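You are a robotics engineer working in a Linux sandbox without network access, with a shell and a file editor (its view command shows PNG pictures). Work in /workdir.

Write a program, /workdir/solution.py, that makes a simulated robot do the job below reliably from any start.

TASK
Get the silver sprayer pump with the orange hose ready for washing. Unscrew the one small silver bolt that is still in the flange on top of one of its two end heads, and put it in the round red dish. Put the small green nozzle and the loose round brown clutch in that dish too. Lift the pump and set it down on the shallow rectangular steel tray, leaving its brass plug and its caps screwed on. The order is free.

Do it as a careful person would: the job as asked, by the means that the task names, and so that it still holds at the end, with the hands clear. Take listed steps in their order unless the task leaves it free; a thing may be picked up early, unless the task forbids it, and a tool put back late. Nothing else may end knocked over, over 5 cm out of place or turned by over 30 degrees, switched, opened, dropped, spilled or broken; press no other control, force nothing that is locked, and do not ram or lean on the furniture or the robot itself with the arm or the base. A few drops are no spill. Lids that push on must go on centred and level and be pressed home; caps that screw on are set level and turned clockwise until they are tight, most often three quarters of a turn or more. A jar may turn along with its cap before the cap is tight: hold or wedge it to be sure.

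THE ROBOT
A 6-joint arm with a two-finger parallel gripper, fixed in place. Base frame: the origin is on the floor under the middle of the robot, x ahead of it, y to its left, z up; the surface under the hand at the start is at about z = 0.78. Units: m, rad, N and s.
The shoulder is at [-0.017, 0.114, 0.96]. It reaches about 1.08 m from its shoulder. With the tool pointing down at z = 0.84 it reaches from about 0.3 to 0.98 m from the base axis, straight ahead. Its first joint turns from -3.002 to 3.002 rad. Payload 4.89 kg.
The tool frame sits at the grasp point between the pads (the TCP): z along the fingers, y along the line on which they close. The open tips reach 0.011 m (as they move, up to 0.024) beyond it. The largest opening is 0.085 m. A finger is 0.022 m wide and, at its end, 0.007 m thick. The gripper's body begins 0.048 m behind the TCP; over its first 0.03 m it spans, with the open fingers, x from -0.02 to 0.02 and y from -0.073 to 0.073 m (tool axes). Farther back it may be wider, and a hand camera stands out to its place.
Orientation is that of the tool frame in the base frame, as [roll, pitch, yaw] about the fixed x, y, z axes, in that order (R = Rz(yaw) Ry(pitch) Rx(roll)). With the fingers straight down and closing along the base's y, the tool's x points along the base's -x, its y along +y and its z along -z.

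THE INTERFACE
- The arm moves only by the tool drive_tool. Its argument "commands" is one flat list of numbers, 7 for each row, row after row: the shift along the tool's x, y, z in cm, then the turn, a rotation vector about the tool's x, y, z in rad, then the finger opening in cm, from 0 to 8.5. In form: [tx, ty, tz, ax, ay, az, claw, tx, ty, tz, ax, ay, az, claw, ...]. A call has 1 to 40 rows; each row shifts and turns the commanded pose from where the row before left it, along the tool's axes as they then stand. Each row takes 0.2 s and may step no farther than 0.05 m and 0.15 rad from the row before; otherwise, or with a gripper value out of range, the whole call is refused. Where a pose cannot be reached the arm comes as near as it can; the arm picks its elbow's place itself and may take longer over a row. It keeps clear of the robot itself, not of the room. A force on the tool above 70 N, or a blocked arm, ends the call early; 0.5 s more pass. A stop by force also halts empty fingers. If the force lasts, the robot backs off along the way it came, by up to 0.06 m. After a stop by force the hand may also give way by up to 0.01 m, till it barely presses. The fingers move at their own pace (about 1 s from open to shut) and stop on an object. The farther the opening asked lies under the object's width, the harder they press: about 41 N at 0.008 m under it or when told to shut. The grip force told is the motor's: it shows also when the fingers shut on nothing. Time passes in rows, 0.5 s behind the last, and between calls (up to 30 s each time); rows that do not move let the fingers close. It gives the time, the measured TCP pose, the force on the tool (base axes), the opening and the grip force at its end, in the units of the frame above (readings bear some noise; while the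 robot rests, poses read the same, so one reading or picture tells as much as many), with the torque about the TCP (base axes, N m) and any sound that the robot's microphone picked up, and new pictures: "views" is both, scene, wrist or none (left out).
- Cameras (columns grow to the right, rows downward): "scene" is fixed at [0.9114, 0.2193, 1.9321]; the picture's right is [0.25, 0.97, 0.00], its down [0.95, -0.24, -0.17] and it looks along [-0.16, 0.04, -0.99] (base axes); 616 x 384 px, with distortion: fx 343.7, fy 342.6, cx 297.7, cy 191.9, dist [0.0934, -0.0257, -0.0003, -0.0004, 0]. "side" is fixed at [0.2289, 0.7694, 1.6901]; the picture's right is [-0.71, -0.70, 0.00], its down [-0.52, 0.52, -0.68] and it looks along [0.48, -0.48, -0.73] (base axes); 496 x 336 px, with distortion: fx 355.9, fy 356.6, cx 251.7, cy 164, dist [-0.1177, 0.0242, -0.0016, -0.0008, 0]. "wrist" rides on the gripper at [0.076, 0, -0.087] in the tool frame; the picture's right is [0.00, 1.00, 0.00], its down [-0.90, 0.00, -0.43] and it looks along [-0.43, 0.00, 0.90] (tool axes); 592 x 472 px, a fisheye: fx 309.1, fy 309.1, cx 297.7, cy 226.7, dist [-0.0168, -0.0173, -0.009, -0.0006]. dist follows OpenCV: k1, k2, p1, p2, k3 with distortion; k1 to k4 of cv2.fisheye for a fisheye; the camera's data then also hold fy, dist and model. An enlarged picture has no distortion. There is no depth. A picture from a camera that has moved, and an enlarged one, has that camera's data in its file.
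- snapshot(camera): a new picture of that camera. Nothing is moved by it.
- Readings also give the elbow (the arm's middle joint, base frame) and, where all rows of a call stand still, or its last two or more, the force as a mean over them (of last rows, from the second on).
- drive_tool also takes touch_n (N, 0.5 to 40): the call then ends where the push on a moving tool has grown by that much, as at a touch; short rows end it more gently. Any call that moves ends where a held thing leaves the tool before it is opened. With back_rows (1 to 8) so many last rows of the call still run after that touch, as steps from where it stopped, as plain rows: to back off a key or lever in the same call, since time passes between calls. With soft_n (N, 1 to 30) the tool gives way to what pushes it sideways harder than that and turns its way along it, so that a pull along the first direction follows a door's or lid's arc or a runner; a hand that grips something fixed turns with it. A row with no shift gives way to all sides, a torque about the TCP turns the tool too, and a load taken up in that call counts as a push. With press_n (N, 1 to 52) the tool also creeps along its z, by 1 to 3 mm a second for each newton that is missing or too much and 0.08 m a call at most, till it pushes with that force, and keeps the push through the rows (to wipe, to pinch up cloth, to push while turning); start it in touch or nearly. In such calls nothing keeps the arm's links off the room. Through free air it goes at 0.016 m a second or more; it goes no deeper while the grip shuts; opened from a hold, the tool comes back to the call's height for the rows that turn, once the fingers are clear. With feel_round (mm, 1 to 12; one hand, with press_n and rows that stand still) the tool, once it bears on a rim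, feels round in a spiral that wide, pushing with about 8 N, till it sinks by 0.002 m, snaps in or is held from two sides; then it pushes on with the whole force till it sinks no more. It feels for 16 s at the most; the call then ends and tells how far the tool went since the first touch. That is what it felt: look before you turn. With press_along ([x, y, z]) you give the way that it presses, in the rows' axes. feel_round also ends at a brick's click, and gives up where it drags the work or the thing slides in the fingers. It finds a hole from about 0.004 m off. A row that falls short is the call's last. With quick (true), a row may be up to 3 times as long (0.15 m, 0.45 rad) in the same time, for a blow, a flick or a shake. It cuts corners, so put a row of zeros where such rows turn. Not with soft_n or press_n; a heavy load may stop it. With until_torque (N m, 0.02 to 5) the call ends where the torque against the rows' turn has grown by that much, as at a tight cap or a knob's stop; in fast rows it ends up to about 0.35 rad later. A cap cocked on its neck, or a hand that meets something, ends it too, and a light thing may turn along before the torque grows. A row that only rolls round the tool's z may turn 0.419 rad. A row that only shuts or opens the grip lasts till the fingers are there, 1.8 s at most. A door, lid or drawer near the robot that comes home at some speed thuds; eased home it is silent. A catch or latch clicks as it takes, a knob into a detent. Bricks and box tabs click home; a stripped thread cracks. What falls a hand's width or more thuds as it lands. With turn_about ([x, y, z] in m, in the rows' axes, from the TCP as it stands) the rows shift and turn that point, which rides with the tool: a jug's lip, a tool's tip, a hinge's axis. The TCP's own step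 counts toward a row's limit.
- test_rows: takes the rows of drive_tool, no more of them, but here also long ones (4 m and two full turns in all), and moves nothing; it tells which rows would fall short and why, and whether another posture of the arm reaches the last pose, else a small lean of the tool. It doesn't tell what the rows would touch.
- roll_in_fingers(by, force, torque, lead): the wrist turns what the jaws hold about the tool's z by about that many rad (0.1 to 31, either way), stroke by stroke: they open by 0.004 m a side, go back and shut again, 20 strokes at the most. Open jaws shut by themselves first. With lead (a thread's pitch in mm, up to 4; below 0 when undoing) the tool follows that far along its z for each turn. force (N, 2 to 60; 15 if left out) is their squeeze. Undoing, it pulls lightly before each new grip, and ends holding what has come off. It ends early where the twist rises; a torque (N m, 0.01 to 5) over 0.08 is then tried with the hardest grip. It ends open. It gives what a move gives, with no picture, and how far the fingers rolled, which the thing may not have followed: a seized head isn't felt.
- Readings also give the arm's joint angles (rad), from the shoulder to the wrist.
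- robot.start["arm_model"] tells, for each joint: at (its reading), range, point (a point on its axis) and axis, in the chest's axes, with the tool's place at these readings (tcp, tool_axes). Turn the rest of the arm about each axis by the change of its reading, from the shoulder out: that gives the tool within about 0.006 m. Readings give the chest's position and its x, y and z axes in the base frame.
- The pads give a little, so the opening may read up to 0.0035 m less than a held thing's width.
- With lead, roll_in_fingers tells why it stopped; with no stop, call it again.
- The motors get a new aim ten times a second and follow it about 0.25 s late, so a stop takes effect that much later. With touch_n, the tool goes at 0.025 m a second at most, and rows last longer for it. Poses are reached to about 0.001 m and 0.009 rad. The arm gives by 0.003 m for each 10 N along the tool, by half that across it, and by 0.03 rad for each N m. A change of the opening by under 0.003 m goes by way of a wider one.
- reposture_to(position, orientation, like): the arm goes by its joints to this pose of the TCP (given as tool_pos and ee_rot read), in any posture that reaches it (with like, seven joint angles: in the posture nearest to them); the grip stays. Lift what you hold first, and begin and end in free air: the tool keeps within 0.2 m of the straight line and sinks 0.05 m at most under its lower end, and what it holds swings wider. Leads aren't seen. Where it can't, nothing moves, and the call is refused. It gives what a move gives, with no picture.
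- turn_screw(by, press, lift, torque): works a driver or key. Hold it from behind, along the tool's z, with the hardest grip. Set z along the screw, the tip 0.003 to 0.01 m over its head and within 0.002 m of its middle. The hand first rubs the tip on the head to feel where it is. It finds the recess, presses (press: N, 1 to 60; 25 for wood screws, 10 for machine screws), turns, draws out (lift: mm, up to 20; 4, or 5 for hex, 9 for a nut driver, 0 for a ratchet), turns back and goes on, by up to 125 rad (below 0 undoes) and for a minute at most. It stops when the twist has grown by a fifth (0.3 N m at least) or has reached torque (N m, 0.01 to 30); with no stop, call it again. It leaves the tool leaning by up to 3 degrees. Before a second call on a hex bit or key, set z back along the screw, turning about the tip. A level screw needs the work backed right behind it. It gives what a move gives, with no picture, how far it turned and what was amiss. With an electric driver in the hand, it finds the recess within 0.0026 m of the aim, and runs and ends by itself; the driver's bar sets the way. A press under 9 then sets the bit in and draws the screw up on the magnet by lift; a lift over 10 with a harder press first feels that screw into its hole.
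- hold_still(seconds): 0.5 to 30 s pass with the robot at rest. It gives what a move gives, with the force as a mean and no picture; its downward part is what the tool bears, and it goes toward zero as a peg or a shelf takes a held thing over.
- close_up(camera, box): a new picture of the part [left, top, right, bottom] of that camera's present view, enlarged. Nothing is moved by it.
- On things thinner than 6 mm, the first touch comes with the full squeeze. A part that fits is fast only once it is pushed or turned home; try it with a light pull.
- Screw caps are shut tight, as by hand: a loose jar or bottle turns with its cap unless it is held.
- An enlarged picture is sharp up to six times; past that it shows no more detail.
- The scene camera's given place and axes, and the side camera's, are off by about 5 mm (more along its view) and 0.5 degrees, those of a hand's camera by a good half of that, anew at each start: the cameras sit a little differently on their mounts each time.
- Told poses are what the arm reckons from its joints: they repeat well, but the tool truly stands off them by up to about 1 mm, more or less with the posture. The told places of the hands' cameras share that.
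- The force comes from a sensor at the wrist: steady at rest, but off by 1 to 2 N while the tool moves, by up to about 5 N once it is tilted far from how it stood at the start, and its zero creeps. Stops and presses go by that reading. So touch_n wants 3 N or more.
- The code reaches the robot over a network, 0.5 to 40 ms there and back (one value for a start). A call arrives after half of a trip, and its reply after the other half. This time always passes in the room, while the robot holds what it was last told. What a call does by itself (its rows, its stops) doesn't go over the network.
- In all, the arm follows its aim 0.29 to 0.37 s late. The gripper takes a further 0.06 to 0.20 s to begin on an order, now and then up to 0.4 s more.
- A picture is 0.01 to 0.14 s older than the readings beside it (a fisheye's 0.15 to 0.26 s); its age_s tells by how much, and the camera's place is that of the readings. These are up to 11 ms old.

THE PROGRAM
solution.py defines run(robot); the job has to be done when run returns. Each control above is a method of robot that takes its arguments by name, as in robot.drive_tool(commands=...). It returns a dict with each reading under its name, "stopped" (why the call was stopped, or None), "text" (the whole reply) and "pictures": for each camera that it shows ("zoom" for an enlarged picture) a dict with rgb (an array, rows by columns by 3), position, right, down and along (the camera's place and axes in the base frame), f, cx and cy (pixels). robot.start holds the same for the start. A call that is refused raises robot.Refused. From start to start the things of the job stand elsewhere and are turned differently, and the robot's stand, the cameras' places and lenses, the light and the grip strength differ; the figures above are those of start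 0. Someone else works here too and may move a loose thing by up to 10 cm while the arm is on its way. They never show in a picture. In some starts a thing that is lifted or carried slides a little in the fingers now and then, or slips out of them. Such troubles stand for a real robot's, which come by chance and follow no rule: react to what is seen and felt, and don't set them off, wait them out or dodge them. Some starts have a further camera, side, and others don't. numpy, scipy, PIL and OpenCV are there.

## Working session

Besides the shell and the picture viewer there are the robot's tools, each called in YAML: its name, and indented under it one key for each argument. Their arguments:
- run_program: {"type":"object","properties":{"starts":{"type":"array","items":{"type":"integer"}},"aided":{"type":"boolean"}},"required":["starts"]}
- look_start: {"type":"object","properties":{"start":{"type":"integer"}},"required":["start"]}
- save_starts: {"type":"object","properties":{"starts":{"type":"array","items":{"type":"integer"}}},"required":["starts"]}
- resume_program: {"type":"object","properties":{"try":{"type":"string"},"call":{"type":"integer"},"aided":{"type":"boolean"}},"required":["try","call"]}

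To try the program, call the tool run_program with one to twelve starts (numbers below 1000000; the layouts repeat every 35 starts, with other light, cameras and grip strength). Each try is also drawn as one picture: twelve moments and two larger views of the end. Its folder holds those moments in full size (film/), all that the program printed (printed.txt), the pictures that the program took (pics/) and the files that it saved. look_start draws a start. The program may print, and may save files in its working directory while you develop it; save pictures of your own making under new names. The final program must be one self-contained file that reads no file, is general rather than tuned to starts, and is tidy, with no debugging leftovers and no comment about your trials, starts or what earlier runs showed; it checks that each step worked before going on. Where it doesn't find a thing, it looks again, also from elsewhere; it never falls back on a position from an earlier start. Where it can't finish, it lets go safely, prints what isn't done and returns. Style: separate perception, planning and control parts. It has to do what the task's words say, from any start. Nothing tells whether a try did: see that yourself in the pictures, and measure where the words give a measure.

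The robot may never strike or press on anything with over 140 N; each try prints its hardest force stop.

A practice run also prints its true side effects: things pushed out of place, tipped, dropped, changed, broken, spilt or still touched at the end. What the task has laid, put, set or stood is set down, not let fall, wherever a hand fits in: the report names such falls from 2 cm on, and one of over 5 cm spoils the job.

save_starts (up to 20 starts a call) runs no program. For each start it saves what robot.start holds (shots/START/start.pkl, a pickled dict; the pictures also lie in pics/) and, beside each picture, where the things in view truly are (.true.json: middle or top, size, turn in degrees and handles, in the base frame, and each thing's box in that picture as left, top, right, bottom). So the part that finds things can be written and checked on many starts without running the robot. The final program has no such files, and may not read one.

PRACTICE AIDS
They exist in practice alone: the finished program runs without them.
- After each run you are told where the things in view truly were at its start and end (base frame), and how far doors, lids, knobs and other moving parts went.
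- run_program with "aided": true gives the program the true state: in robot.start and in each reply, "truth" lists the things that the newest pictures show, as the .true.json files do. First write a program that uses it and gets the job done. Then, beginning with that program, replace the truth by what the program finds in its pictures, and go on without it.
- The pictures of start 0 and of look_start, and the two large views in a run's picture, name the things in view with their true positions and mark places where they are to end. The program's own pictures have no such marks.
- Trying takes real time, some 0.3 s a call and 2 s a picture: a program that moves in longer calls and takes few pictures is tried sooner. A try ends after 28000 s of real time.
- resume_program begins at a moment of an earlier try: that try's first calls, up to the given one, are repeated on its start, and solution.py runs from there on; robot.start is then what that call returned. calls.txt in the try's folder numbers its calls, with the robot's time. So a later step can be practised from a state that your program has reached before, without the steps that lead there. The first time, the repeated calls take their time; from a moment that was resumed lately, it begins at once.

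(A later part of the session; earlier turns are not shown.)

```bash
cd /workdir && cat src/p3_planning.py; cat dev/x7.py; cat build.sh
```

```text
# ======================================================================================
# Planning
# ======================================================================================

SHOULDER = np.array([0.06, 0.0, 0.96])
CAMERA = np.array([0.076, 0.0, -0.087])
WIDEST = 0.085
FINGER_HALF_WIDTH = 11 * MM
TRAVEL = BENCH + 0.22       # the empty hand passes over everything on the bench at this height
OVER_PUMP = BENCH + 0.105   # the same for the underside of what it holds, and the pump
OVER_RIMS = BENCH + 0.043   # ... and the dish, the tray and loose tools
OVER_SCREWS = BENCH + 0.0175
SHOVE = 0.13                # a thing is sought this far round the place where it was

ALL_ROUND = (0.0, 2.3, -2.3)
SURVEY = [Pose(np.array([x, y, BENCH + 0.34]), yaw, lean) for x, y, yaw, lean in (
    (0.6, 0.3, 0.0, 0.1), (0.85, 0.1, 0.0, 0.25), (0.55, -0.1, -0.3, 0.1),
    (0.72, 0.5, 0.6, 0.25), (0.42, 0.5, 0.9, 0.0), (0.42, 0.15, 0.0, 0.0))]


@dataclass(frozen=True)
class Part:
    """How a thing is taken. A grip is the hand's yaw to it, the spot in the thing's own axes round
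    which the fingers close, and a cost. The fingertips come down on something at the height of floor,
    or up to leeway above that. Laid in the dish, the thing changes at least a patch of its picture."""
    shape: Shape
    grips: list
    opening: float
    width: float
    held: tuple
    radius: float
    patch: float = 0.0
    floor: float = 0.0
    leeway: float = 8 * MM
    weight: float = 0.0
    lean: float = 0.0
    gently: bool = False

    def fits(self, width):
        return self.held[0] <= width <= self.held[1]


def all_round(skew, *offsets):
    """Grips from every side; skew is what a radian away from square across the thing costs."""
    return [(turn, ahead * heading(turn), skew * abs(wrap(turn, np.pi)) + abs(ahead / (5.5 * MM)) ** 3)
            for turn in np.radians(range(0, 360, 10)) for ahead in (0.0, *offsets, *np.negative(offsets))]


LOOSE_CLUTCH = Part(CLUTCH, all_round(0.3), opening=0.066, width=0.05, held=(0.04, 0.056),
                    radius=26 * MM, patch=1200 * MM ** 2)
LOOSE_NOZZLE = Part(NOZZLE, all_round(1.5, 4 * MM, 7 * MM, 10 * MM), opening=0.026, width=0.009, held=(0.004, 0.021),
                    radius=9 * MM, patch=60 * MM ** 2, gently=True)
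LOOSE_BOLT = Part(FALLEN_BOLT, all_round(0.0, 4 * MM, 7 * MM, 10 * MM), opening=0.028, width=0.01, held=(0.003, 0.02),
                  radius=9 * MM, patch=12 * MM ** 2, gently=True)
LOOSE_SPANNER = Part(SPANNER, [(np.pi, (-0.058 + 0.01 * step, 0, 0), 0.3 * step) for step in range(3)],
                     opening=0.024, width=0.008, held=(0.005, 0.011), radius=11 * MM, gently=True)
RING = np.array([-129, 0, 4]) * MM
SPANNER_RING = replace(LOOSE_SPANNER, grips=[(np.pi, RING + (3 * MM, 0, 0), 0.0)],
                       opening=0.032, width=0.018, held=(0.013, 0.021), lean=-0.45, gently=False)
EMPTY_TRAY = Part(TRAY_RIM, [(turn, (0, side, 0), 0.0) for turn in (0, np.pi) for side in (-0.064, 0.064)],
                  opening=0.03, width=0.004, held=(-0.001, 0.012), radius=0.115, floor=2 * MM)
WHOLE_PUMP = Part(PUMP, [(0.0, (-0.023, 0, 0), 0.0), (np.pi, (-0.023, 0, 0), 3.0)],
                  opening=WIDEST, width=0.079, held=(0.074, 0.082), radius=0.15, floor=63 * MM, weight=22.0)

# Upright columns that enclose the pump: x, y, radius, height.
PUMP_COLUMNS = MM * np.array([
    (0, 0, 55, 91), (-57, 20, 28, 85), (-57, -38, 28, 85), (-105, 25, 26, 90), (-105, -25, 26, 90),
    (0, 70, 30, 80), (0, -70, 30, 80), (0, 122, 32, 85), (0, -122, 32, 85), (-40, 88, 18, 65),
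    (-40, -88, 18, 65), (-45, -114, 12, 48), (-70, -100, 12, 48), (-97, -82, 15, 52)])
NOTHING = np.zeros((0, 4))


def pump_columns(pump):
    columns = PUMP_COLUMNS.copy()
    columns[:, :2] = pump.point(columns[:, :3] * (1, 1, 0))[:, :2]
    columns[:, 3] += pump.pos[2]
    return columns


def dish_column(dish):
    return np.array([[*dish.pos[:2], 81 * MM, BENCH + DISH_RIM]])


def clearance(points, columns):
    """The smallest gap between points and columns, sideways or above."""
    sideways = apart(points[:, None], columns) - columns[:, 2]
    return np.maximum(sideways, points[:, None, 2] - columns[:, 3]).min(initial=1.0)


def fingertip(opening):
    """How far the fingertips reach beyond the grasp point."""
    return np.interp(opening, MM * np.array([15, 30, 40, 50, 60, 70, 85]),
                     MM * np.array([24.4, 23.5, 22.5, 20.9, 18.7, 16.1, 10.8]))


def hand_points(pose, opening):
    """Points on the underside of the fingers, their links, the gripper's body and the camera."""
    half, tip = opening / 2, fingertip(opening)
    corners = [(11 * MM, half, tip), (11 * MM, half + 8 * MM, tip), (14 * MM, half + 16 * MM, tip - 0.035),
               (20 * MM, max(half + 0.031, 0.05), -0.045), (38 * MM, 0.045, -0.078), (38 * MM, 0.0, -0.078)]
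    points = [(x * sx, y * sy, z) for x, y, z in corners for sx in (-1, 0, 1) for sy in (-1, 1)]
    points += [CAMERA + (x, y, 0.015) for x in (-0.02, 0.02) for y in (-0.025, 0, 0.025)]
    return pose.point(points)


def natural(yaw, point):
    """The same yaw, counted so that the last joint stays within its range at this point."""
    middle = bearing(point - SHOULDER) - 0.2
    return middle + wrap(yaw - middle)


def forearm_end(pose):
    """Where the forearm meets the wrist."""
    along = pose.rotation[:, 2]
    wrist = pose.pos - 0.242 * along
    left = heading(bearing(wrist - SHOULDER) + np.arccos(0.134 / max(apart(wrist, SHOULDER), 0.134)))
    inward = np.cross(left, along)
    return wrist + 0.1 * inward / np.linalg.norm(inward) - 0.134 * left


def stretch(pose):
    """How far the upper arm and forearm must span together, as a share of what they safely can."""
    return np.linalg.norm(forearm_end(pose) - SHOULDER) / 0.81


def forearm_risk(pose, target):
    """From 0 to 1: how far the forearm both sinks to the height of the tall things on the
    bench and strays from the open line between the robot and its target."""
    end = forearm_end(pose)
    astray = abs((end - target) @ heading(bearing(target - SHOULDER) + np.pi / 2))
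    return ramp(end[2], BENCH + 0.255, BENCH + 0.235) * ramp(astray, 0.045, 0.085)


def reachable(pose):
    return (stretch(pose) <= 1 and apart(pose.pos, SHOULDER) > 0.27
            and abs(pose.yaw - bearing(pose.pos - SHOULDER) + 0.2) < 2.9)


def pulled_in(pose):
    """The pose, brought toward the robot as far as the arm's length demands."""
    while stretch(pose) > 1.003:
        pose = pose.moved(-2 * MM * heading(bearing(pose.pos - SHOULDER)))
    return pose


def leans(point, yaw, most):
    """Growing leans that carry the fingers away from the robot."""
    return np.copysign(np.arange(0, most, 0.025), np.cos(yaw - bearing(point - SHOULDER)))


def viewpoint(point, turn=0.0):
    """A pose from which the hand's camera sees a point from above, clear of the fingers."""
    yaw = natural(bearing(point - SHOULDER) + turn, point)
    for lean in leans(point, yaw, 0.6):
        eye = Pose(np.zeros(3), yaw, lean).point(CAMERA)
        ahead = np.tan(lean + 0.2) * (TRAVEL + eye[2] - point[2])
        pose = Pose(at_height(point - eye - ahead * heading(yaw), TRAVEL), yaw, lean)
        if stretch(pose) <= 1:
            break
    return pose


def reach_for(spot, yaw, width, tips, least=0.0, most=0.7):
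    """The most upright pose with the fingertips round a spot and their lowest corner at a height."""
    depth, yaw = fingertip(width), natural(yaw, spot)
    for lean in least + leans(spot, yaw, most - abs(least)):
        pose = Pose.placing((0, 0, depth - 3 * MM), spot, yaw, lean)
        pose = pose.at(tips + depth * np.cos(lean) + FINGER_HALF_WIDTH * abs(np.sin(lean)))
        if reachable(pose) and reachable(pose.moved(0.04 * UP)):
            return pose
    return None


def plan_grasp(part, place, view, columns):
    """The grip whose fingers land on the plainest ground, with the hand clear of tall things."""
    ground = Plan(view, place.pos, 130, 1 * MM)
    landing = [(x, side * y, 0) for x in np.linspace(-0.013, 0.013, 9) for side in (-1, 1)
               for y in np.linspace(part.width / 2 + 5 * MM, part.opening / 2 + 10 * MM, 6)]
    choices = []
    for turn, own, cost in part.grips:
        spot = place.point(own)
        pose = reach_for(spot, place.angle + turn, part.width, place.pos[2] + part.floor, part.lean)
        gap = clearance(hand_points(pose, part.opening), columns) if pose else -1
        if gap > 0:
            cost += 6 * ground.share("busy", spot + turned(landing, pose.yaw)) + 3 * ramp(gap, 15 * MM, 0)
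            cost += 2 * abs(pose.lean) + 8 * forearm_risk(pose, spot) + 0.1 * abs(pose.yaw - bearing(spot))
            choices.append((cost, pose))
    if not choices:
        raise Trouble(f"the hand cannot get at the {part.shape.name}")
    return min(choices, key=lambda choice: choice[0])[1]


def plan_release(part, dish, floor, columns):
    """Where to let a part go in the dish: on bare floor if there is any, with the fingertips
    just above the screws that lie there. The forearm runs to the right of the hand, so a hand
    that has to lean does so toward the right, which keeps the forearm in line with the dish."""
    radial, room = bearing(dish.pos - SHOULDER), 56 * MM - part.radius
    grid = np.array([(x, y, 0) for x in np.linspace(-1, 1, 15) for y in np.linspace(-1, 1, 15) if x * x + y * y <= 1])
    choices = []
    for spot in dish.pos + room * grid:
        cover = 1 - floor.share("red", spot + (part.radius + 3 * MM) * grid) if floor else 0
        crowding = ramp(clearance(at_height(spot, BENCH)[None], columns) - part.radius, 6 * MM, -part.radius)
        for turn in (-0.7, -0.35):
            pose = reach_for(spot, radial + turn, part.width, OVER_SCREWS, most=0.58)
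            if pose:
                squeeze = ramp(clearance(hand_points(pose, part.width + 0.01), columns), 4 * MM, -4 * MM)
                strain = 2 * max(0.0, pose.lean - 0.2) + 8 * forearm_risk(pose, dish.pos)
                choices.append((cover + 3 * crowding + squeeze + strain + 0.2 * apart(spot, dish.pos) / room, pose))
    if not choices:
        raise Trouble("the dish is out of reach")
    return min(choices, key=lambda choice: choice[0])[1]


def plan_route(start, end, dish, part, hang, columns):
    """Poses that carry a part to a pose over the dish, as low as the things in the way allow.
    They cross the rim on the robot's side, where the hand can pick up what may fall beside it."""
    gate = end.moved((dish.pos - 0.11 * heading(bearing(dish.pos - SHOULDER)) - end.point((0, 0, hang))) * (1, 1, 0))
    poses = [first.toward(last, share).at(end.pos[2]) for first, last in ((start, gate), (gate, end))
             for share in np.linspace(0, 1, int(apart(first.pos, last.pos) / 0.03) + 2)]
    load = [(part.radius * x, part.radius * y, hang) for x, y in ((1, 0), (-1, 0), (0, 1), (0, -1))]
    blocked = [clearance(np.vstack([hand_points(pose, part.width), pose.point(load)]), columns) < 15 * MM
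               for pose in poses]
    return [pose.at(OVER_PUMP + hang) if any(blocked[max(0, index - 1):index + 2]) else pose
            for index, pose in enumerate(poses)]


def drawing_out(spanner, columns):
    """The shift that gets the spanner out from under anything that overhangs it."""
    body = spanner.point([(x, 0, 0) for x in np.linspace(-0.14, 0, 15)])
    for distance in np.arange(0, 0.12, 0.01):
        if clearance(body + distance * heading(spanner.angle), columns) > 18 * MM:
            break
    return distance * heading(spanner.angle)


def plan_turning_over(ring, site):
    """Poses that stand the spanner on its jaw and then lay it over, backward along a site's x.
    Dragged a little, the jaw stays behind, and the ring (given in tool axes) swivels between the pads."""
    length, yaw = 138 * MM, natural(site.angle, site.pos)
    course = [(0.0, 0.0), (15 * MM, 0.0), *((30 * MM + 10 * MM * angle, angle) for angle in np.linspace(0.05, 1.5, 12))]
    return [Pose.placing(ring, site.point((-drag - length * np.sin(angle), 0, length * np.cos(angle) + RING[2] * np.sin(angle))),
                         yaw, TOP * ramp(angle, 1.45, 0.45)) for drag, angle in course]


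# The bolt's head sits a little off the middle of the pads, to keep them clear of the port.
PIVOT = np.array([3 * MM, 0.0, 0.0])
PITCH, BOLT_LENGTH, OFF_THE_HEAD = 1 * MM, 13 * MM, 16 * MM
SIXTH = np.pi / 3


def on_bolt(bolt, turn, height):
    return Pose.placing(PIVOT, at_height(bolt.pos, height), bolt.angle + turn)


def square_on(bolt, flats, least):
    """The first turn of the hand, from the least one on, that lays the pads on two flats."""
    return least + (flats - SIXTH / 2 - bolt.angle - least) % SIXTH


def stroke(bolt, height, before, start, end):
    """Rows that open the fingers, go back from one turn to the start, and twist the head to the end."""
    def swing(first, last, opening):
        turns = np.linspace(first, last, int(np.ceil(abs(last - first) / 0.27)) + 1)
        return [(on_bolt(bolt, turn, height), opening) for turn in (*turns, last, last)]

    return swing(before, start, OFF_THE_HEAD) + swing(start, end, 0.0)


def spanner_line(pump, bolt, flats, sweep):
    """The direction in which to push the spanner's jaw onto the head, so that the handle sweeps
    beyond the pump's end, rather on the side away from the port."""
    outward = heading(pump.angle + np.pi / 2) * np.sign(pump.own(bolt.pos)[1]) + 0.27 * heading(bolt.angle)
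    middle = bearing(-outward) - sweep / 2
    return middle + wrap(flats + np.pi / 2 - middle, SIXTH)


TRAY_FLOOR = BENCH + 1 * MM
PUMP_LIFTED = BENCH + 42 * MM
PUMP_OFFSET = 37 * MM       # the pump fits between the tray's ends within about 3 mm of this


def plan_setting(pump, tray, outer, offset):
    """Where the pump stands in the tray: its feet lengthwise on the floor, its heads over the sides,
    its origin ahead of the tray's by an offset, and its outer point (in its own axes) away from the robot."""
    angle = max((tray.angle, tray.angle + np.pi), key=lambda angle: turned(outer, angle) @ (tray.pos - SHOULDER))
    return Place(at_height(tray.pos, TRAY_FLOOR) + offset * heading(angle), pump.angle + wrap(angle - pump.angle))


def propped_up(pump):
    """Whether the pump rests on something higher than the tray's floor."""
    return pump.tilt > 0.06 or pump.pos[2] > TRAY_FLOOR + 3 * MM


def stands_in_tray(pump, goal):
    """This close to its goal, the pump can be level and low only with all its feet inside the rim."""
    return not propped_up(pump) and apart(pump.pos, goal.pos) < 0.038 and abs(pump.angle - goal.angle) < 0.35


def plan_approach(start, goal):
    """Places at which the pump is lifted, drawn out lengthwise from among its neighbours, and
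    beside its goal, where the hand's camera sees the tray past it."""
    lifted = Place(at_height(start.pos, PUMP_LIFTED), start.angle)
    sides = [Place(goal.point((0.03, side * 0.17, 0)), goal.angle).at(PUMP_LIFTED) for side in (1, -1)]
    beside = max(sides, key=lambda place: apart(place.pos, SHOULDER))
    drawn = Place(lifted.point((0, np.clip(lifted.own(beside.pos)[1], -0.08, 0.08), 0)), start.angle)
    return [lifted, drawn, beside]


def out_of_place(place, home, period=2 * np.pi):
    return apart(place.pos, home.pos) > 0.03 or abs(wrap(place.angle - home.angle, period)) > 0.25


def run(robot):
    global SPANNER_RING, TOP, RELAX
    job = Job(robot); arm, scout, hand = job.arm, job.scout, job.hand
    job.attempt("look", job.look_pump_over)
    y0 = scout.known[PUMP.name].pos[1] + 0.208
    job.spanner_home = scout.known[SPANNER.name] = Place(np.array([0.727, y0 - 0.208, BENCH]), np.radians(-92))
    def truth():
        t = [t for t in robot.snapshot(camera="wrist")["truth"] if t["name"] == "10 mm spanner"]
        return t and (t[0]["centre"], t[0]["yaw"], t[0]["tilt"])
    carry = hand.carry
    def carry2(*a, **k):
        carry(*a, **k)
        if hand.part is SPANNER_RING and (arm.pose.lean > 0.9 or arm.pose.pos[2] < 0.82 and arm.pose.lean > -0.1): print(" [%.0f l%.0f: %s]" % (arm.pose.pos[2] * 1000, np.degrees(arm.pose.lean), (truth() or "???")[2]), end="")
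    hand.carry = carry2
    todo = list(VARIANTS)
    for k in range(3 * len(todo)):
        try:
            view, sp = scout.find(SPANNER)
            print(" ->", truth(), "%.2f" % stripe(view, sp))
            if not todo: break
            if out_of_place(sp, job.spanner_home):
                job.lay_spanner_back(*job.lift_spanner())
            else:
                lean, off, gently, TOP, RELAX = v = todo.pop(0)
                SPANNER_RING = replace(SPANNER_RING, grips=[(np.pi, RING + (off * MM, 0, 0), 0.0)], lean=lean, gently=gently)
                print(v, end=""); job.turn_spanner_over(view, sp)
        except Trouble as e:
            print(" LOST" if isinstance(e, Slipped) else e, np.round(arm.pose.pos[2] * 1000), round(arm.pose.lean, 2), end=""); hand.let_go()
            if "nowhere" in str(e): break
VARIANTS = [(-0.35, 5, False, 1.35, True), (-0.35, 5, False, 1.35, False), (-0.35, 7, True, 1.35, False), (-0.45, 7, False, 1.25, True), (-0.25, 4, True, 1.4, False)] * 2
#!/bin/bash
# build.sh [dev] [extra]
cd /workdir
cat src/p1_geometry.py src/p2_perception.py src/p2_shapes.py src/p2_scout.py src/p3_planning.py src/p4_control.py src/p5_job.py > solution.py
[ -n "$2" ] && cat $2 >> solution.py
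[ "$1" = dev ] && cat dev/trace.py >> solution.py
python3 -m py_compile solution.py && python3 -m pyflakes solution.py 2>/dev/null; true
```

```bash
cd /workdir && cat src/p2_scout.py src/p2_shapes.py
```

```text
class Scout:
    """Takes pictures, finds things in them and remembers where it saw them last."""

    def __init__(self, robot, arm):
        self.robot, self.arm = robot, arm
        self.balance = View(robot.start["pictures"]["wrist"]).balance
        self.mount = np.zeros(6)
        self.known = {}
        self.album = []

    def hand_view(self, picture):
        return View(picture, self.arm.axes @ self.mount[:3], self.arm.axes @ self.mount[3:], self.balance)

    def look(self):
        return self.hand_view(self.robot.snapshot(camera="wrist")["pictures"]["wrist"])

    def enlarge(self, view, point, radius):
        """The surroundings of a point in the present view, enlarged if that is worth while."""
        half, size = max(49, radius / view.grain(point)), np.array(view.rgb.shape[1::-1])
        if half > 0.35 * size.min():
            return view
        middle = np.clip(view.project(point), half, size - half)
        corners = [int(value) for value in (*(middle - half), *(middle + half))]
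        return self.hand_view(self.robot.close_up(camera="wrist", box=corners)["pictures"]["zoom"])

    def measure(self, view, shape, guess, reach=8 * MM, swing=0.3):
        """The exact place of a thing that should be close to a guess."""
        radius = shape.radius - apart(shape.middle, (0, 0)) + reach + 10 * MM
        close = self.enlarge(view, guess.point(shape.middle), radius)
        return max((locate(close, shape, guess.at(guess.pos[2] + height), reach, swing) for height in shape.heights),
                   key=lambda place: place.score)

    def inspect(self, shape, guess, turn):
        """Looks from above for a thing that may have been moved a little way from a guess."""
        for _ in range(3):
            self.arm.travel(viewpoint(guess.point(shape.middle), turn))
            view = self.look()
            place = locate(view, shape, guess, SHOVE)
            if apart(place.pos, guess.pos) < 0.05 or place.score < 0.6 * shape.sure:
                break
            guess = place
        return view, self.measure(view, shape, place)

    def guesses(self, shape):
        """Places to look at, each with the turn of the hand to look from."""
        if shape.name in self.known:
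            yield from ((self.known[shape.name], turn) for turn in ALL_ROUND)
        for pose in SURVEY:
            overview = View(self.robot.snapshot(camera="scene")["pictures"]["scene"])
            yield from ((guess, 0.0) for guess in candidates(overview, shape)[:1])
            self.arm.travel(pose)
            yield from ((guess, 0.0) for guess in candidates(self.look(), shape))

    def find(self, shape):
        """A view of a thing from above, and its place."""
        for guess, turn in self.guesses(shape):
            view, place = self.inspect(shape, guess.at(BENCH), turn)
            if place.score >= shape.sure:
                self.known[shape.name] = place
                return view, place
        raise Trouble(f"the {shape.name} is nowhere to be seen")

    def memorise(self, start, end):
        """Takes pictures along a way, against which anything that falls there will show up."""
        self.album = []
        for part, turn in ((0, 0.0), (0.5, 0.0), (1, 0.0), (1, 2.3), (0.5, 2.3), (0, 2.3)):
            spot = at_height(start + part * (end - start), BENCH)
            self.arm.travel(viewpoint(spot, turn), WIDEST)
            self.album.append((spot, turn, self.look()))

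    def fresh_lumps(self, shape, elsewhere):
        """Where a small thing was last seen, then what is new since those pictures, away from some spheres."""
        last = self.known[shape.name]
        if last.score >= shape.sure:
            yield last
        for spot, turn, before in sorted(self.album, key=lambda entry: apart(entry[0], last.pos) + 0.03 * entry[1]):
            self.arm.travel(viewpoint(spot, turn), WIDEST)
            view = self.look()
            lumps = [self.measure(view, shape, Place(guess), 5 * MM) for guess in newcomers(before, view, spot)[:4]
                     if apart(guess, last.pos) < 0.25
                     and all(view.passes(guess, centre) > radius for centre, radius in elsewhere)]
            yield from (lump for lump in lumps if lump.score >= shape.sure)

    def find_fallen(self, shape, elsewhere):
        """A view from above of a small thing that has fallen, and its place."""
        for guess in self.fresh_lumps(shape, elsewhere):
            self.arm.travel(viewpoint(guess.pos), WIDEST)
            view = self.look()
            place = self.measure(view, shape, guess)
            if place.score >= shape.sure:
                self.known[shape.name] = place
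                return view, place
        raise Trouble(f"the {shape.name} is nowhere to be seen")

    def dish(self):
        """The dish's place and a plan of its floor."""
        view, dish = self.find(DISH)
        return dish, Plan(view, dish.pos + 6 * MM * UP, 80, 1 * MM)

    def size_up_pump(self):
        """Views of the pump from three sides, and its place and tilt."""
        pump, views = self.find(TILTED_PUMP)[1], []
        for turn in ALL_ROUND:
            self.arm.travel(viewpoint(pump.point(PUMP.middle * (1, 1, 0.5)), turn), WIDEST)
            views.append(self.look())
        pump = fit_in_space(views, PUMP, pump, 20 * MM, 0.3, 2 * MM)
        if pump.score < TILTED_PUMP.sure:
            del self.known[PUMP.name]
            raise Trouble("the views of the pump do not agree")
        self.known[PUMP.name] = pump
        return views, pump

    def sight_port(self, view, pump, port):
        close = self.enlarge(view, pump.point(port) + PORT_HEIGHT * UP, 35 * MM)
        seen = locate(close, PORT, Place(pump.point(port)), 10 * MM)
        if seen.score < PORT.sure:
            raise Trouble("a port of the pump is not where it was expected")
        return self.arm.axes, close, seen, port

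    def study_flanges(self):
        """The pump's place and that of its bolt, whose x points away from the port beside it and
        whose score is below zero if all four holes look empty.
        Seeing that port from opposite sides also tells how the camera sits on its mount."""
        pump = self.find(PUMP)[1]
        self.arm.travel(viewpoint(pump.pos + PORT_HEIGHT * UP, pump.angle - bearing(pump.pos - SHOULDER)))
        view = self.look()
        sightings, holes = [self.sight_port(view, pump, port) for port in PORTS], []
        for _, close, seen, port in sightings:
            for side in (1, -1):
                hole = Place(seen.pos + side * HOLE_SPACING * heading(pump.angle))
                filled = locate(close, HEX_HEAD, hole, 4 * MM).score - locate(close, EMPTY_HOLE, hole, 2 * MM).score
                holes.append((filled, side, port))
        filled, side, port = max(holes, key=lambda hole: hole[0])
        for turn in (np.pi / 2, -np.pi / 2):
            spot = at_height(pump.point(port), BENCH + 0.16)
            self.arm.travel(Pose(spot, natural(pump.angle + turn, spot)), WIDEST)
            sightings.append(self.sight_port(self.look(), pump, port))
        self.mount, pump = fit_mount(sightings, pump, self.mount)
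        self.known[PUMP.name] = pump
        bolt = Place(pump.point(port + (side * HOLE_SPACING, 0, 0)), pump.angle + np.arccos(side), score=filled)
        return pump, replace(bolt, angle=natural(bolt.angle, bolt.pos))

    def flats(self, bolt):
        """The direction in which one flat of the bolt's head faces, as seen from here."""
        return self.measure(self.look(), HEX_HEAD, bolt, 2 * MM, np.pi).angle

    def look_at_flats(self, bolt):
        self.arm.travel(Pose(bolt.pos + 0.15 * UP, natural(bolt.angle - np.pi / 2, bolt.pos)), 0.05)
        return self.flats(bolt)


# What the things look like from above, in mm; heights count from the bench.

def both_ways(*strokes):
    """The strokes and their copies turned by half a turn."""
    return [*strokes, *(replace(stroke, points=turned(stroke.points, np.pi), across=stroke.across + np.pi)
                        for stroke in strokes)]


def hexagon(across_flats):
    angles = np.radians(np.arange(30, 391, 60))
    return across_flats / np.sqrt(3) * np.column_stack([np.cos(angles), np.sin(angles)])


PORT_HEIGHT, BOLT_TOP, HOLE_SPACING = 80 * MM, 81.7 * MM, 20.7 * MM

PORT = Shape("port", [
    ring("edge", 77.4, (0, 0), 10.4, 48, 2),
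    ring("edge", 83.7, (0, 0), 5.8, 32),
    ring("edge", 83.7, (0, 0), 3.4, 24),
], coarse=0.6 * MM, fine=0.1 * MM, period=0.0, sure=0.35)

HEX_HEAD = Shape("bolt head", [line("edge", 81.6, hexagon(9.7), 60)],
                 coarse=0.25 * MM, fine=0.1 * MM, period=np.pi / 3)

EMPTY_HOLE = Shape("empty hole", [ring("edge", 77.1, (0, 0), 2.8, 24)],
                   coarse=0.25 * MM, fine=0.1 * MM, period=0.0)

CLUTCH = Shape("clutch", both_ways(
    ring("edge", 11, (0, 0), 25, 16, 1.5, arc=(33, 153)),
    ring("edge", 11, (16, 0), 3.6, 10),
    line("edge", 11, [(20, 11.5), (13, 11.3), (5, 9), (-4, 9), (-7, 7), (-9, 2), (-9, -2), (-12, -6), (-16, -7.2)], 16, 1.5),
    ring("light", 11, (0, 0), 20, 8, 1.5, arc=(50, 140)),
    line("light", 11, [(-18, -9), (-10, -7.5), (-7, -4), (-6, 5)], 6, -1),
    ring("light", 11, (16, 0), 1, 2, -0.5),
    ring("busy", 11, (0, 0), 19, 8, -1.5, arc=(45, 150)),
), coarse=2 * MM, fine=0.4 * MM, period=np.pi, sure=0.62)

NOZZLE = Shape("nozzle", [
    line("green", 6, [(-7, 0), (7, 0)], 8),
    line("green", 6, [(2, -2.5), (7, -2.5), (7, 2.5), (2, 2.5)], 8),
    line("green", 6, box(-13, 13, -8, 8), 24, -3),
    line("edge", 6, [(0, -3), (-9, -3), (-9, 3), (0, 3)], 12, 0.5),
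    line("edge", 6, [(0, -4.6), (9, -4.6), (9, 4.6), (0, 4.6)], 12, 0.5),
], coarse=2 * MM, fine=0.3 * MM)

DISH_RIM = 28 * MM
DISH = Shape("dish", [
    ring("red", 28, (0, 0), 76, 48, 2),
    ring("red", 28, (0, 0), 95, 48, -2),
    ring("red", 12, (0, 0), 52, 32),
    ring("edge", 28, (0, 0), 80, 64, 2),
    ring("edge", 28, (0, 0), 75.5, 48),
    ring("edge", 12, (0, 0), 60.5, 48),
], coarse=4 * MM, fine=1 * MM, period=0.0, sure=0.45)

TRAY_RIM = Shape("tray", both_ways(
    line("edge", 22, [(-86, 67), (86, 67)], 40, 1.4),
    line("edge", 22, [(94, -59), (94, 59)], 28),
    line("edge", 2, [(-80, 61), (80, 61), (88, 53), (88, -53)], 40, 0.8),
    line("ridge", 22, [(-86, 67), (86, 67), (94, 59), (94, -59), (86, -67)], 70, 2.5),
), coarse=4 * MM, fine=0.5 * MM, period=np.pi, sure=0.26)

TRAY = replace(TRAY_RIM, sure=0.36, strokes=[
    *TRAY_RIM.strokes, line("busy", 2, [*box(-65, 65, -38, 38), (-30, 0), (65, 0)], 40, -14)])

# The pump's x points away from its clutch drum; its origin is midway between the two ports.
PORTS = MM * np.array([[0, -121.1, 0], [0, 121.1, 0]])
PUMP = Shape("pump", [
    line("edge", 77, [(10, -37), (-37, -37)], 10, 0.7),
    line("edge", 77, [(10, 37), (-37, 37)], 10, 0.7),
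    line("edge", 79, box(-27, -1, -26, 26), 24, 1.5),
    line("edge", 79, [(-40, -63.5), (-53, -63.5), (-75.3, -37), (-75.3, 22), (-67.7, 44), (-40, 44), (-40, -63.5)], 44, 3),
    line("edge", 82, box(-62.6, -51.6, -21, 15.5), 20),
    line("edge", 88.5, [(-124, -40), (-124, 40)], 12),
    line("edge", 88.5, [(-115.5, -40), (-115.5, 40)], 12),
    line("edge", 77, [(32.5, -32), (32.5, 32)], 10, 0.7),
    line("edge", 88.5, hexagon(25) + (18, 0), 18, 0.7),
    ring("edge", 77, (0, -121.1), 10.4, 14),
    ring("edge", 77, (0, 121.1), 10.4, 14),
    line("orange", 40, [(-71, -98), (-56, -110), (-36, -117)], 10),
    ring("orange", 50, (-99, -80), 7, 8, 0.5),
    ring("warm", 88.5, (18, 0), 6, 6, 0.5),
], coarse=4 * MM, fine=0.6 * MM, sure=0.35)

# A pump that rests on something is nearer to the camera, and matches less well.
TILTED_PUMP = replace(PUMP, heights=tuple(MM * np.arange(0, 25, 6)), sure=0.2)

# The spanner's origin is the middle of its open jaw, which faces along x. In the hand only
# the jaw shows, and the pads fix its direction.
JAW = Shape("jaw", [
    ring("edge", 6, (0, 0), 11.2, 18, 2, arc=(45, 315)),
    line("edge", 6, [(9, 5.3), (-2, 5.3), (-4.3, 0), (-2, -5.3), (9, -5.3)], 12, 2),
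    ring("light", 6, (0, 0), 8, 8, 2, arc=(60, 300)),
    line("light", 6, [(0, 0), (10, 0)], 4, -1),
    ring("light", 6, (0, 0), 15, 8, -1, arc=(-130, 130)),
], coarse=1 * MM, fine=0.3 * MM, period=0.0, sure=0.25)

SPANNER = Shape("10 mm spanner", [
    *JAW.strokes,
    line("edge", 4, [(-13, 3.9), (-100, 3.9)], 16),
    line("edge", 4, [(-13, -3.9), (-100, -3.9)], 16),
], coarse=2 * MM, fine=0.3 * MM, sure=0.66)

# A bolt that has fallen may lie or stand any way up, so it is little more than a lump on plain ground.
FALLEN_BOLT = Shape("bolt", [
    ring("edge", 6, (0, 0), 6, 24, 2),
    ring("warm", 6, (0, 0), 3.5, 8),
    ring("busy", 5, (0, 0), 2.5, 8),
    ring("busy", 5, (0, 0), 5.5, 16, 2),
    ring("busy", 5, (0, 0), 12, 24, -1.5),
], coarse=1 * MM, fine=0.5 * MM, period=0.0, sure=0.25)
```

```bash
cd /workdir && cat src/p1_geometry.py src/p2_perception.py
```

```text
"""Get the sprayer pump ready for washing.

The loose clutch, the green nozzle and the bolt from the pump's flange go into the red dish,
then the pump is set down in the steel tray. Units are m, rad, N and s, in the base frame.
"""
from contextlib import suppress
from dataclasses import astuple, dataclass, replace
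from functools import cached_property, lru_cache

import cv2
import numpy as np
from scipy.optimize import differential_evolution, least_squares
from scipy.spatial.transform import Rotation

MM = 0.001
BENCH = 0.78
UP = np.array([0.0, 0.0, 1.0])


class Trouble(Exception):
    """A step did not go as planned."""


class Slipped(Trouble):
    def __init__(self):
        super().__init__("what the fingers held has slipped out")


# ======================================================================================
# Geometry
# ======================================================================================

def heading(angle):
    """The level unit vector at this angle from the base's x axis."""
    return np.array([np.cos(angle), np.sin(angle), 0.0])


def bearing(vector):
    return float(np.arctan2(vector[1], vector[0]))


def wrap(angle, period=2 * np.pi):
    return (angle + period / 2) % period - period / 2


def apart(a, b):
    """The level distance between points."""
    return np.linalg.norm(np.asarray(a)[..., :2] - np.asarray(b)[..., :2], axis=-1)


def at_height(point, z):
    return np.array([point[0], point[1], z])


def turned(points, angle):
    return np.asarray(points, float) @ Rotation.from_euler("z", angle).as_matrix().T


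def attitude(yaw, lean, roll):
    return Rotation.from_euler("ZYX", np.transpose([yaw, -lean, roll])).as_matrix()


def angles_of(matrix, near):
    """The yaw, lean and roll of an attitude, with the yaw counted close to a given one."""
    yaw, pitch, roll = Rotation.from_matrix(matrix).as_euler("ZYX")
    return near + wrap(yaw - near), -pitch, roll


POINTING_DOWN = np.diag([-1.0, 1.0, -1.0])


@dataclass(frozen=True)
class Pose:
    """A pose of the tool. At yaw 0 the camera is on the robot's side and the fingers close
    along y; a positive lean tips the fingers away from the camera's side."""
    pos: np.ndarray
    yaw: float = 0.0
    lean: float = 0.0
    roll: float = 0.0

    @property
    def rotation(self):
        return attitude(self.yaw, self.lean, self.roll) @ POINTING_DOWN

    def point(self, in_tool):
        return self.pos + np.asarray(in_tool, float) @ self.rotation.T

    def moved(self, shift):
        return replace(self, pos=self.pos + shift)

    def at(self, z):
        return replace(self, pos=at_height(self.pos, z))

    def toward(self, other, part):
        return Pose(*(mine + part * (theirs - mine) for mine, theirs in zip(astuple(self), astuple(other))))

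    @staticmethod
    def placing(in_tool, point, yaw, lean=0.0):
        """The pose that brings a point riding with the tool to a point in the room."""
        return Pose(point - Pose(np.zeros(3), yaw, lean).point(in_tool), yaw, lean)


@dataclass(frozen=True)
class Place:
    """Where a thing is: its origin, its turn about the vertical, any tilt, and how well it matched."""
    pos: np.ndarray
    angle: float = 0.0
    lean: float = 0.0
    roll: float = 0.0
    score: float = 0.0

    @property
    def rotation(self):
        return attitude(self.angle, self.lean, self.roll)

    @property
    def tilt(self):
        return np.hypot(self.lean, self.roll)

    def point(self, own):
        return self.pos + np.asarray(own, float) @ self.rotation.T

    def own(self, point):
        return (np.asarray(point) - self.pos) @ self.rotation

    def at(self, z):
        return replace(self, pos=at_height(self.pos, z))

    def carrying(self, pose, other, period=2 * np.pi):
        """Where a pose that rides with the thing comes to when the thing is at another place."""
        other = replace(other, angle=self.angle + wrap(other.angle - self.angle, period))
        axes = other.rotation @ self.rotation.T @ pose.rotation
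        return Pose(other.point(self.own(pose.pos)), *angles_of(axes @ POINTING_DOWN, pose.yaw + other.angle - self.angle))

    def carried(self, start, end):
        """Where the thing comes to when the hand takes it from one pose to another."""
        turn = end.rotation @ start.rotation.T
        return Place(end.pos + turn @ (self.pos - start.pos), *angles_of(turn @ self.rotation, self.angle + end.yaw - start.yaw))
# ======================================================================================
# Perception
# ======================================================================================

class View:
    """A picture together with its camera."""

    def __init__(self, picture, shift=(0, 0, 0), twist=(0, 0, 0), balance=None):
        self.rgb = np.ascontiguousarray(picture["rgb"])
        self.position = np.array(picture["position"]) + shift
        self.axes = Rotation.from_rotvec(twist).apply([picture[axis] for axis in ("right", "down", "along")])
        self.focal = np.array([picture["f"], picture.get("fy") or picture["f"]])
        self.centre = np.array([picture["cx"], picture["cy"]])
        self.fisheye = picture.get("model") == "fisheye"
        self.radial = list(picture.get("dist", ()))[:4 if self.fisheye else 2]
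        if balance is None:
            colours = self.rgb[::4, ::4].reshape(-1, 3).astype(np.float32)
            grey = np.median(colours[(colours.max(1) > 60) & (colours.max(1) < 250)], axis=0)
            balance = grey.mean() / grey
        self.balance = balance

    def project(self, points):
        """The pixels of points; those far outside the lens's field get (-1000, -1000)."""
        local = (np.asarray(points) - self.position) @ self.axes.T
        off_axis = np.linalg.norm(local[..., :2], axis=-1, keepdims=True) + 1e-9
        angle = np.arctan2(off_axis, local[..., 2:])
        spread = angle if self.fisheye else np.tan(np.minimum(angle, 1.0))
        spread = spread * np.polyval([*self.radial[::-1], 1.0], spread ** 2)
        pixels = self.centre + self.focal * local[..., :2] / off_axis * spread
        return np.where(angle < 1.0, pixels, -1000.0)

    def grain(self, point):
        """The size of one pixel at a point."""
        return np.linalg.norm(point - self.position) / self.focal[0]

    def passes(self, target, point):
        """How far from a point, on its level, the line of sight to a target passes."""
        sight = target - self.position
        return apart(self.position + sight * (point[2] - self.position[2]) / sight[2], point)


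class Plan:
    """What a view shows, redrawn as a square plan of one level. Cell [i, j] lies i steps
    along x and j steps along y from the corner."""

    def __init__(self, view, centre, cells, step, blur=0.0):
        offsets = step * np.arange(-cells, cells + 1)
        self.points = centre + np.stack(np.meshgrid(offsets, offsets, 0.0, indexing="ij"), -1)[:, :, 0]
        pixels = view.project(self.points).astype(np.float32)
        self.seen = np.all((pixels >= 1) & (pixels <= np.array(view.rgb.shape[1::-1]) - 2), axis=-1)
        grain = view.grain(centre)
        source = cv2.GaussianBlur(view.rgb, (0, 0), max(0.3, 0.35 * step / grain))
        self.rgb = cv2.remap(source, pixels, None, cv2.INTER_LINEAR, borderMode=cv2.BORDER_REPLICATE)
        self.rgb = (self.rgb * view.balance).astype(np.float32)
        self.blur = max(0.7, 0.6 * grain / step, blur / step)
        self.step = step
        self.layers = {}

    def layer(self, name):
        """How strongly each cell shows a colour (by name) or an edge (by its direction's number)."""
        if name not in self.layers:
            self.layers[name] = np.where(self.seen, self.work_out(name), 0).astype(np.float32)
        return self.layers[name]

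    def share(self, name, points):
        """The mean of a layer at these points."""
        cells = np.rint((np.asarray(points) - self.points[0, 0])[:, :2] / self.step).astype(int)
        return float(self.layer(name)[tuple(np.clip(cells, 0, len(self.points) - 1).T)].mean())

    def work_out(self, name):
        if name == "busy":
            return ramp(np.abs(self.edges), 0.3, 0.7)
        if not isinstance(name, str):
            twice = 2 * np.pi * name / DIRECTIONS
            return np.cos(twice) * self.edges.real + np.sin(twice) * self.edges.imag
        red, green, blue = np.moveaxis(self.rgb + 8, -1, 0)
        if name == "red":
            return ramp(1 - green / red, 0.3, 0.5) * ramp((green - blue) / (red - np.minimum(blue, red - 1)), 0.3, 0.15)
        if name == "orange":
            return ramp(1 - blue / red, 0.3, 0.5) * ramp((green - blue) / (red - np.minimum(blue, red - 1)), 0.15, 0.3)
        if name == "green":
            return ramp(1 - red / green, 0.2, 0.45) * ramp(1 - blue / green, 0.1, 0.25)
        if name == "warm":
            return ramp(1 - blue / red, 0.03, 0.2)
        shade = np.log(red + green + blue)
        span, full = {"light": (8 * MM, 0.4), "ridge": (2 * MM, 0.12)}[name]
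        return np.clip((shade - cv2.GaussianBlur(shade, (0, 0), span / self.step)) / full, -1, 1)

    @cached_property
    def edges(self):
        return edge_field(self.rgb, self.blur)


def edge_field(rgb, blur):
    """Edges as complex numbers: twice the direction across them, with a strength of up to one."""
    shade = cv2.GaussianBlur(np.log(rgb.astype(np.float32) + 20), (0, 0), blur)
    slope = (np.gradient(shade, axis=0) + 1j * np.gradient(shade, axis=1)) * 3 * blur
    energy = np.mean(np.abs(slope) ** 2, axis=-1).astype(np.float32)
    size = 2 * int(round(1.5 * blur)) + 1
    return np.mean(slope ** 2, axis=-1) / (cv2.dilate(energy, np.ones((size, size))) + 0.1 ** 2)


def ramp(value, zero, one):
    return np.clip((value - zero) / (one - zero), 0, 1)


DIRECTIONS = 16


@dataclass(frozen=True)
class Stroke:
    """Points of a thing, all at one height, where a layer should be high (or, with a
    negative weight, low). Edge points also have the direction across their edge."""
    layer: str
    points: np.ndarray
    across: np.ndarray
    weight: float


def line(layer, height, corners, count, weight=1.0):
    """Points spread evenly along a line through corners; lengths are in mm."""
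    corners = np.array(corners, float) @ [1, 1j]
    sides = np.diff(corners)
    ends = np.concatenate([[0], np.cumsum(np.abs(sides))])
    stations = (np.arange(count) + 0.5) / count * ends[-1]
    points = np.interp(stations, ends, corners)
    across = np.angle(sides[np.searchsorted(ends, stations) - 1]) + np.pi / 2
    return Stroke(layer, MM * np.column_stack([points.real, points.imag, np.full(count, height)]), across, weight)


def ring(layer, height, centre, radius, count, weight=1.0, arc=(0, 360)):
    angles = np.radians(np.linspace(*arc, 2 * count + 1))[1::2]
    points = np.array(centre) + radius * np.column_stack([np.cos(angles), np.sin(angles)])
    return Stroke(layer, MM * np.column_stack([points, np.full(count, height)]), angles, weight)


def box(left, right, low, high):
    return [(left, low), (right, low), (right, high), (left, high), (left, low)]


@dataclass(frozen=True)
class Shape:
    """What a thing looks like from above. It is matched on grids from coarse to fine, at each of
    some heights above a guess, and counts as found with a score of at least sure."""
    name: str
    strokes: list
    coarse: float
    fine: float
    period: float = 2 * np.pi
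    sure: float = 0.5
    heights: tuple = (0.0,)

    @cached_property
    def radius(self):
        return max(apart(stroke.points, (0, 0)).max() for stroke in self.strokes)

    @cached_property
    def middle(self):
        points = np.vstack([stroke.points for stroke in self.strokes])
        return (points.min(axis=0) + points.max(axis=0)) / 2


def match(views, shape, guess, reach, swing, step, count=1):
    """The best places for a shape within reach and swing of a guess, on a grid of this step."""
    cells, margin = int(np.ceil(reach / step)), int(shape.radius / step) + 2
    plans = {z: [Plan(view, guess.pos + z * UP, cells + margin, step, 1.5 * shape.fine) for view in views]
             for z in {stroke.points[0, 2] for stroke in shape.strokes}}

    @lru_cache(maxsize=None)
    def layer(z, name):
        return np.mean([plan.layer(name) for plan in plans[z]], axis=0)

    swing = min(swing, shape.period / 2)
    angles = guess.angle + np.linspace(-swing, swing, 2 * int(np.ceil(swing * shape.radius / step / 1.5)) + 1)
    size = 2 * cells + 1
    best, best_angle = np.full((size, size), -np.inf, np.float32), np.zeros((size, size))
    for angle in angles:
        total = np.zeros((size, size), np.float32)
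        for stroke in shape.strokes:
            z = stroke.points[0, 2]
            corners = margin + np.rint(turned(stroke.points, angle)[:, :2] / step).astype(int)
            directions = np.rint((stroke.across + angle) / np.pi * DIRECTIONS).astype(int) % DIRECTIONS
            part = np.zeros_like(total)
            for (i, j), direction in zip(corners.tolist(), directions.tolist()):
                part += layer(z, direction if stroke.layer == "edge" else stroke.layer)[i:i + size, j:j + size]
            total += part * np.float32(stroke.weight / len(corners))
        best_angle[total > best] = angle
        best = np.maximum(best, total)
    best /= sum(stroke.weight for stroke in shape.strokes if stroke.weight > 0)
    places = []
    for _ in range(count):
        i, j = np.unravel_index(np.argmax(best), best.shape)
        places.append(Place(guess.pos + step * np.array([i - cells, j - cells, 0]), best_angle[i, j],
                            score=float(best[i, j])))
        best[max(0, i - margin):i + margin, max(0, j - margin):j + margin] = -np.inf
    return places


def refine(views, shape, place):
    """Sharpens a coarse match. The score is that of the first finer grid."""
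    step, scores = shape.coarse, []
    while step > shape.fine:
        reach, step = (1.5 if scores else 2.5) * step, max(step / 2.5, shape.fine)
        place, = match(views, shape, place, reach, reach / shape.radius, step)
        scores.append(place.score)
    return replace(place, score=scores[0])


def locate(views, shape, guess, reach, swing=np.pi):
    """The best match near a guess, however poor, in one view or in a list of them."""
    views = views if isinstance(views, list) else [views]
    best, second = match(views, shape, guess, reach, swing, shape.coarse, count=2)
    places = [best, second] if second.score > 0.6 * best.score else [best]
    return max((refine(views, shape, place) for place in places), key=lambda place: place.score)


def fit_in_space(views, shape, guess, reach, swing, blur):
    """The place and tilt, within reach and swing of a guess, at which a shape's edges agree best with some views."""
    strokes = [stroke for stroke in shape.strokes if stroke.layer == "edge"]
    points = np.vstack([stroke.points for stroke in strokes])
    along = np.array([heading(across + np.pi / 2) for stroke in strokes for across in stroke.across])
    weights = np.concatenate([np.full(len(stroke.points), stroke.weight / len(stroke.points)) for stroke in strokes])
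    pivot = np.average(points, axis=0, weights=weights)
    dashes, centre = np.stack([points, points + MM * along]) - pivot, guess.point(pivot)
    angles = np.array([guess.angle, guess.lean, guess.roll])
    fields = [edge_field(view.rgb, max(0.7, blur / view.grain(centre))) for view in views]
    fields = [np.dstack([field.real, field.imag]).astype(np.float32) for field in fields]

    def mismatch(changes):
        axes = attitude(*(angles[:, None] + changes[3:]))
        placed = centre + changes[:3].T[:, None] + dashes[:, None] @ axes.transpose(0, 2, 1)
        agreement = []
        for view, field in zip(views, fields):
            start, end = view.project(placed).astype(np.float32)
            edges = cv2.remap(field, start, None, cv2.INTER_LINEAR) @ [1, 1j]
            agreement.append(-(edges * np.exp(-2j * np.angle((end - start) @ [1j, 1]))).real)
        return -np.average(np.mean(agreement, axis=0), axis=-1, weights=weights)

    best = differential_evolution(mismatch, [(-reach, reach)] * 3 + [(-swing, swing)] * 3, popsize=20, maxiter=80,
                                  tol=0, mutation=(0.3, 0.8), recombination=0.9, seed=0, polish=False,
                                  vectorized=True, updating="deferred")
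    angles += best.x[3:]
    return Place(centre + best.x[:3] - attitude(*angles) @ pivot, *angles, score=-best.fun)


def candidates(view, shape):
    """Likely places of a thing anywhere in an overview, best first."""
    middle = view.position + view.axes[2] * (BENCH - view.position[2]) / view.axes[2, 2]
    middle = at_height((middle + view.position) / 2, BENCH)
    if view.grain(middle) > shape.coarse:
        return []
    places = match([view], shape, Place(middle), min(0.65, 0.8 * (view.position[2] - BENCH)), np.pi, shape.coarse, 3)
    places = sorted((refine([view], shape, place) for place in places), key=lambda place: -place.score)
    return [place for place in places if place.score > 0.7 * shape.sure]


def fit_mount(sightings, pump, mount):
    """The hand camera's shift and twist on its mount, and the pump's place, that best explain
    where the pump's ports were seen. A sighting is (tool axes, view, place seen, port)."""
    def misses(values):
        place = Place(pump.pos + (*values[:2], 0), pump.angle + values[2])
        errors = [(mount + values[3:]) / np.repeat([2.5 * MM, 0.005], 3)]
        for axes, view, seen, port in sightings:
            ray = Rotation.from_rotvec(axes @ values[6:]).apply(seen.pos + PORT_HEIGHT * UP - view.position)
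            eye, target = view.position + axes @ values[3:6], place.point(port) + PORT_HEIGHT * UP
            errors.append((eye + ray * (target[2] - eye[2]) / ray[2] - target)[:2] / (0.2 * MM))
        return np.concatenate(errors)

    values = least_squares(misses, np.zeros(9), x_scale=1 * MM).x
    return mount + values[3:], Place(pump.pos + (*values[:2], 0), pump.angle + values[2], score=pump.score)


def stripe(view, spanner):
    """How much darker the middle of the spanner's shaft is than its ends. Only one face has a stripe."""
    def shade(*spans):
        points = spanner.point([(x, 0, 4.5 * MM) for span in spans for x in MM * np.arange(*span)])
        pixels = view.project(points).astype(np.float32)[None]
        return np.log(np.median(cv2.remap(view.rgb, pixels, None, cv2.INTER_LINEAR).sum(axis=-1)) + 30)

    return shade((-16, -6), (-116, -111)) - shade((-100, -25))


def difference(before, after, slack, discount=0.0):
    """How far each cell of a plan differs from all within slack cells in an earlier one, whatever
    the exposure. With a discount, changes count for less where there was much to be seen."""
    was, now = np.log(before.rgb + 20), np.log(after.rgb + 20)
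    now -= np.median(now - was, axis=(0, 1))
    near = np.ones((2 * slack + 1,) * 2)
    low, high = cv2.erode(was, near), cv2.dilate(was, near)
    beyond = np.maximum(now - high, low - now).max(axis=-1) - discount * (high - low).max(axis=-1)
    return cv2.GaussianBlur((beyond * (before.seen & after.seen)).clip(0), (0, 0), 2.5)


def area_changed(before, after):
    """The area in which two plans of the dish's floor differ."""
    inside = apart(after.points, after.points.mean(axis=(0, 1))) < 66 * MM
    return np.sum(difference(before, after, 1)[inside] > 0.19) * after.step ** 2


def newcomers(before, after, centre):
    """The middles of small patches that differ between two views from one pose, clearest first."""
    old, new = (Plan(view, centre + 5 * MM * UP, 200, 1 * MM) for view in (before, after))
    change = difference(old, new, 3, 0.3) * (apart(new.points, centre) < 0.2)
    count, labels = cv2.connectedComponents((change > 0.08).astype(np.uint8))
    patches = sorted((labels == label for label in range(1, count)), key=lambda patch: -change[patch].max())
    return [at_height(np.average(new.points[patch], axis=0, weights=change[patch]), BENCH)
            for patch in patches if 10 < patch.sum() < 900]
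```

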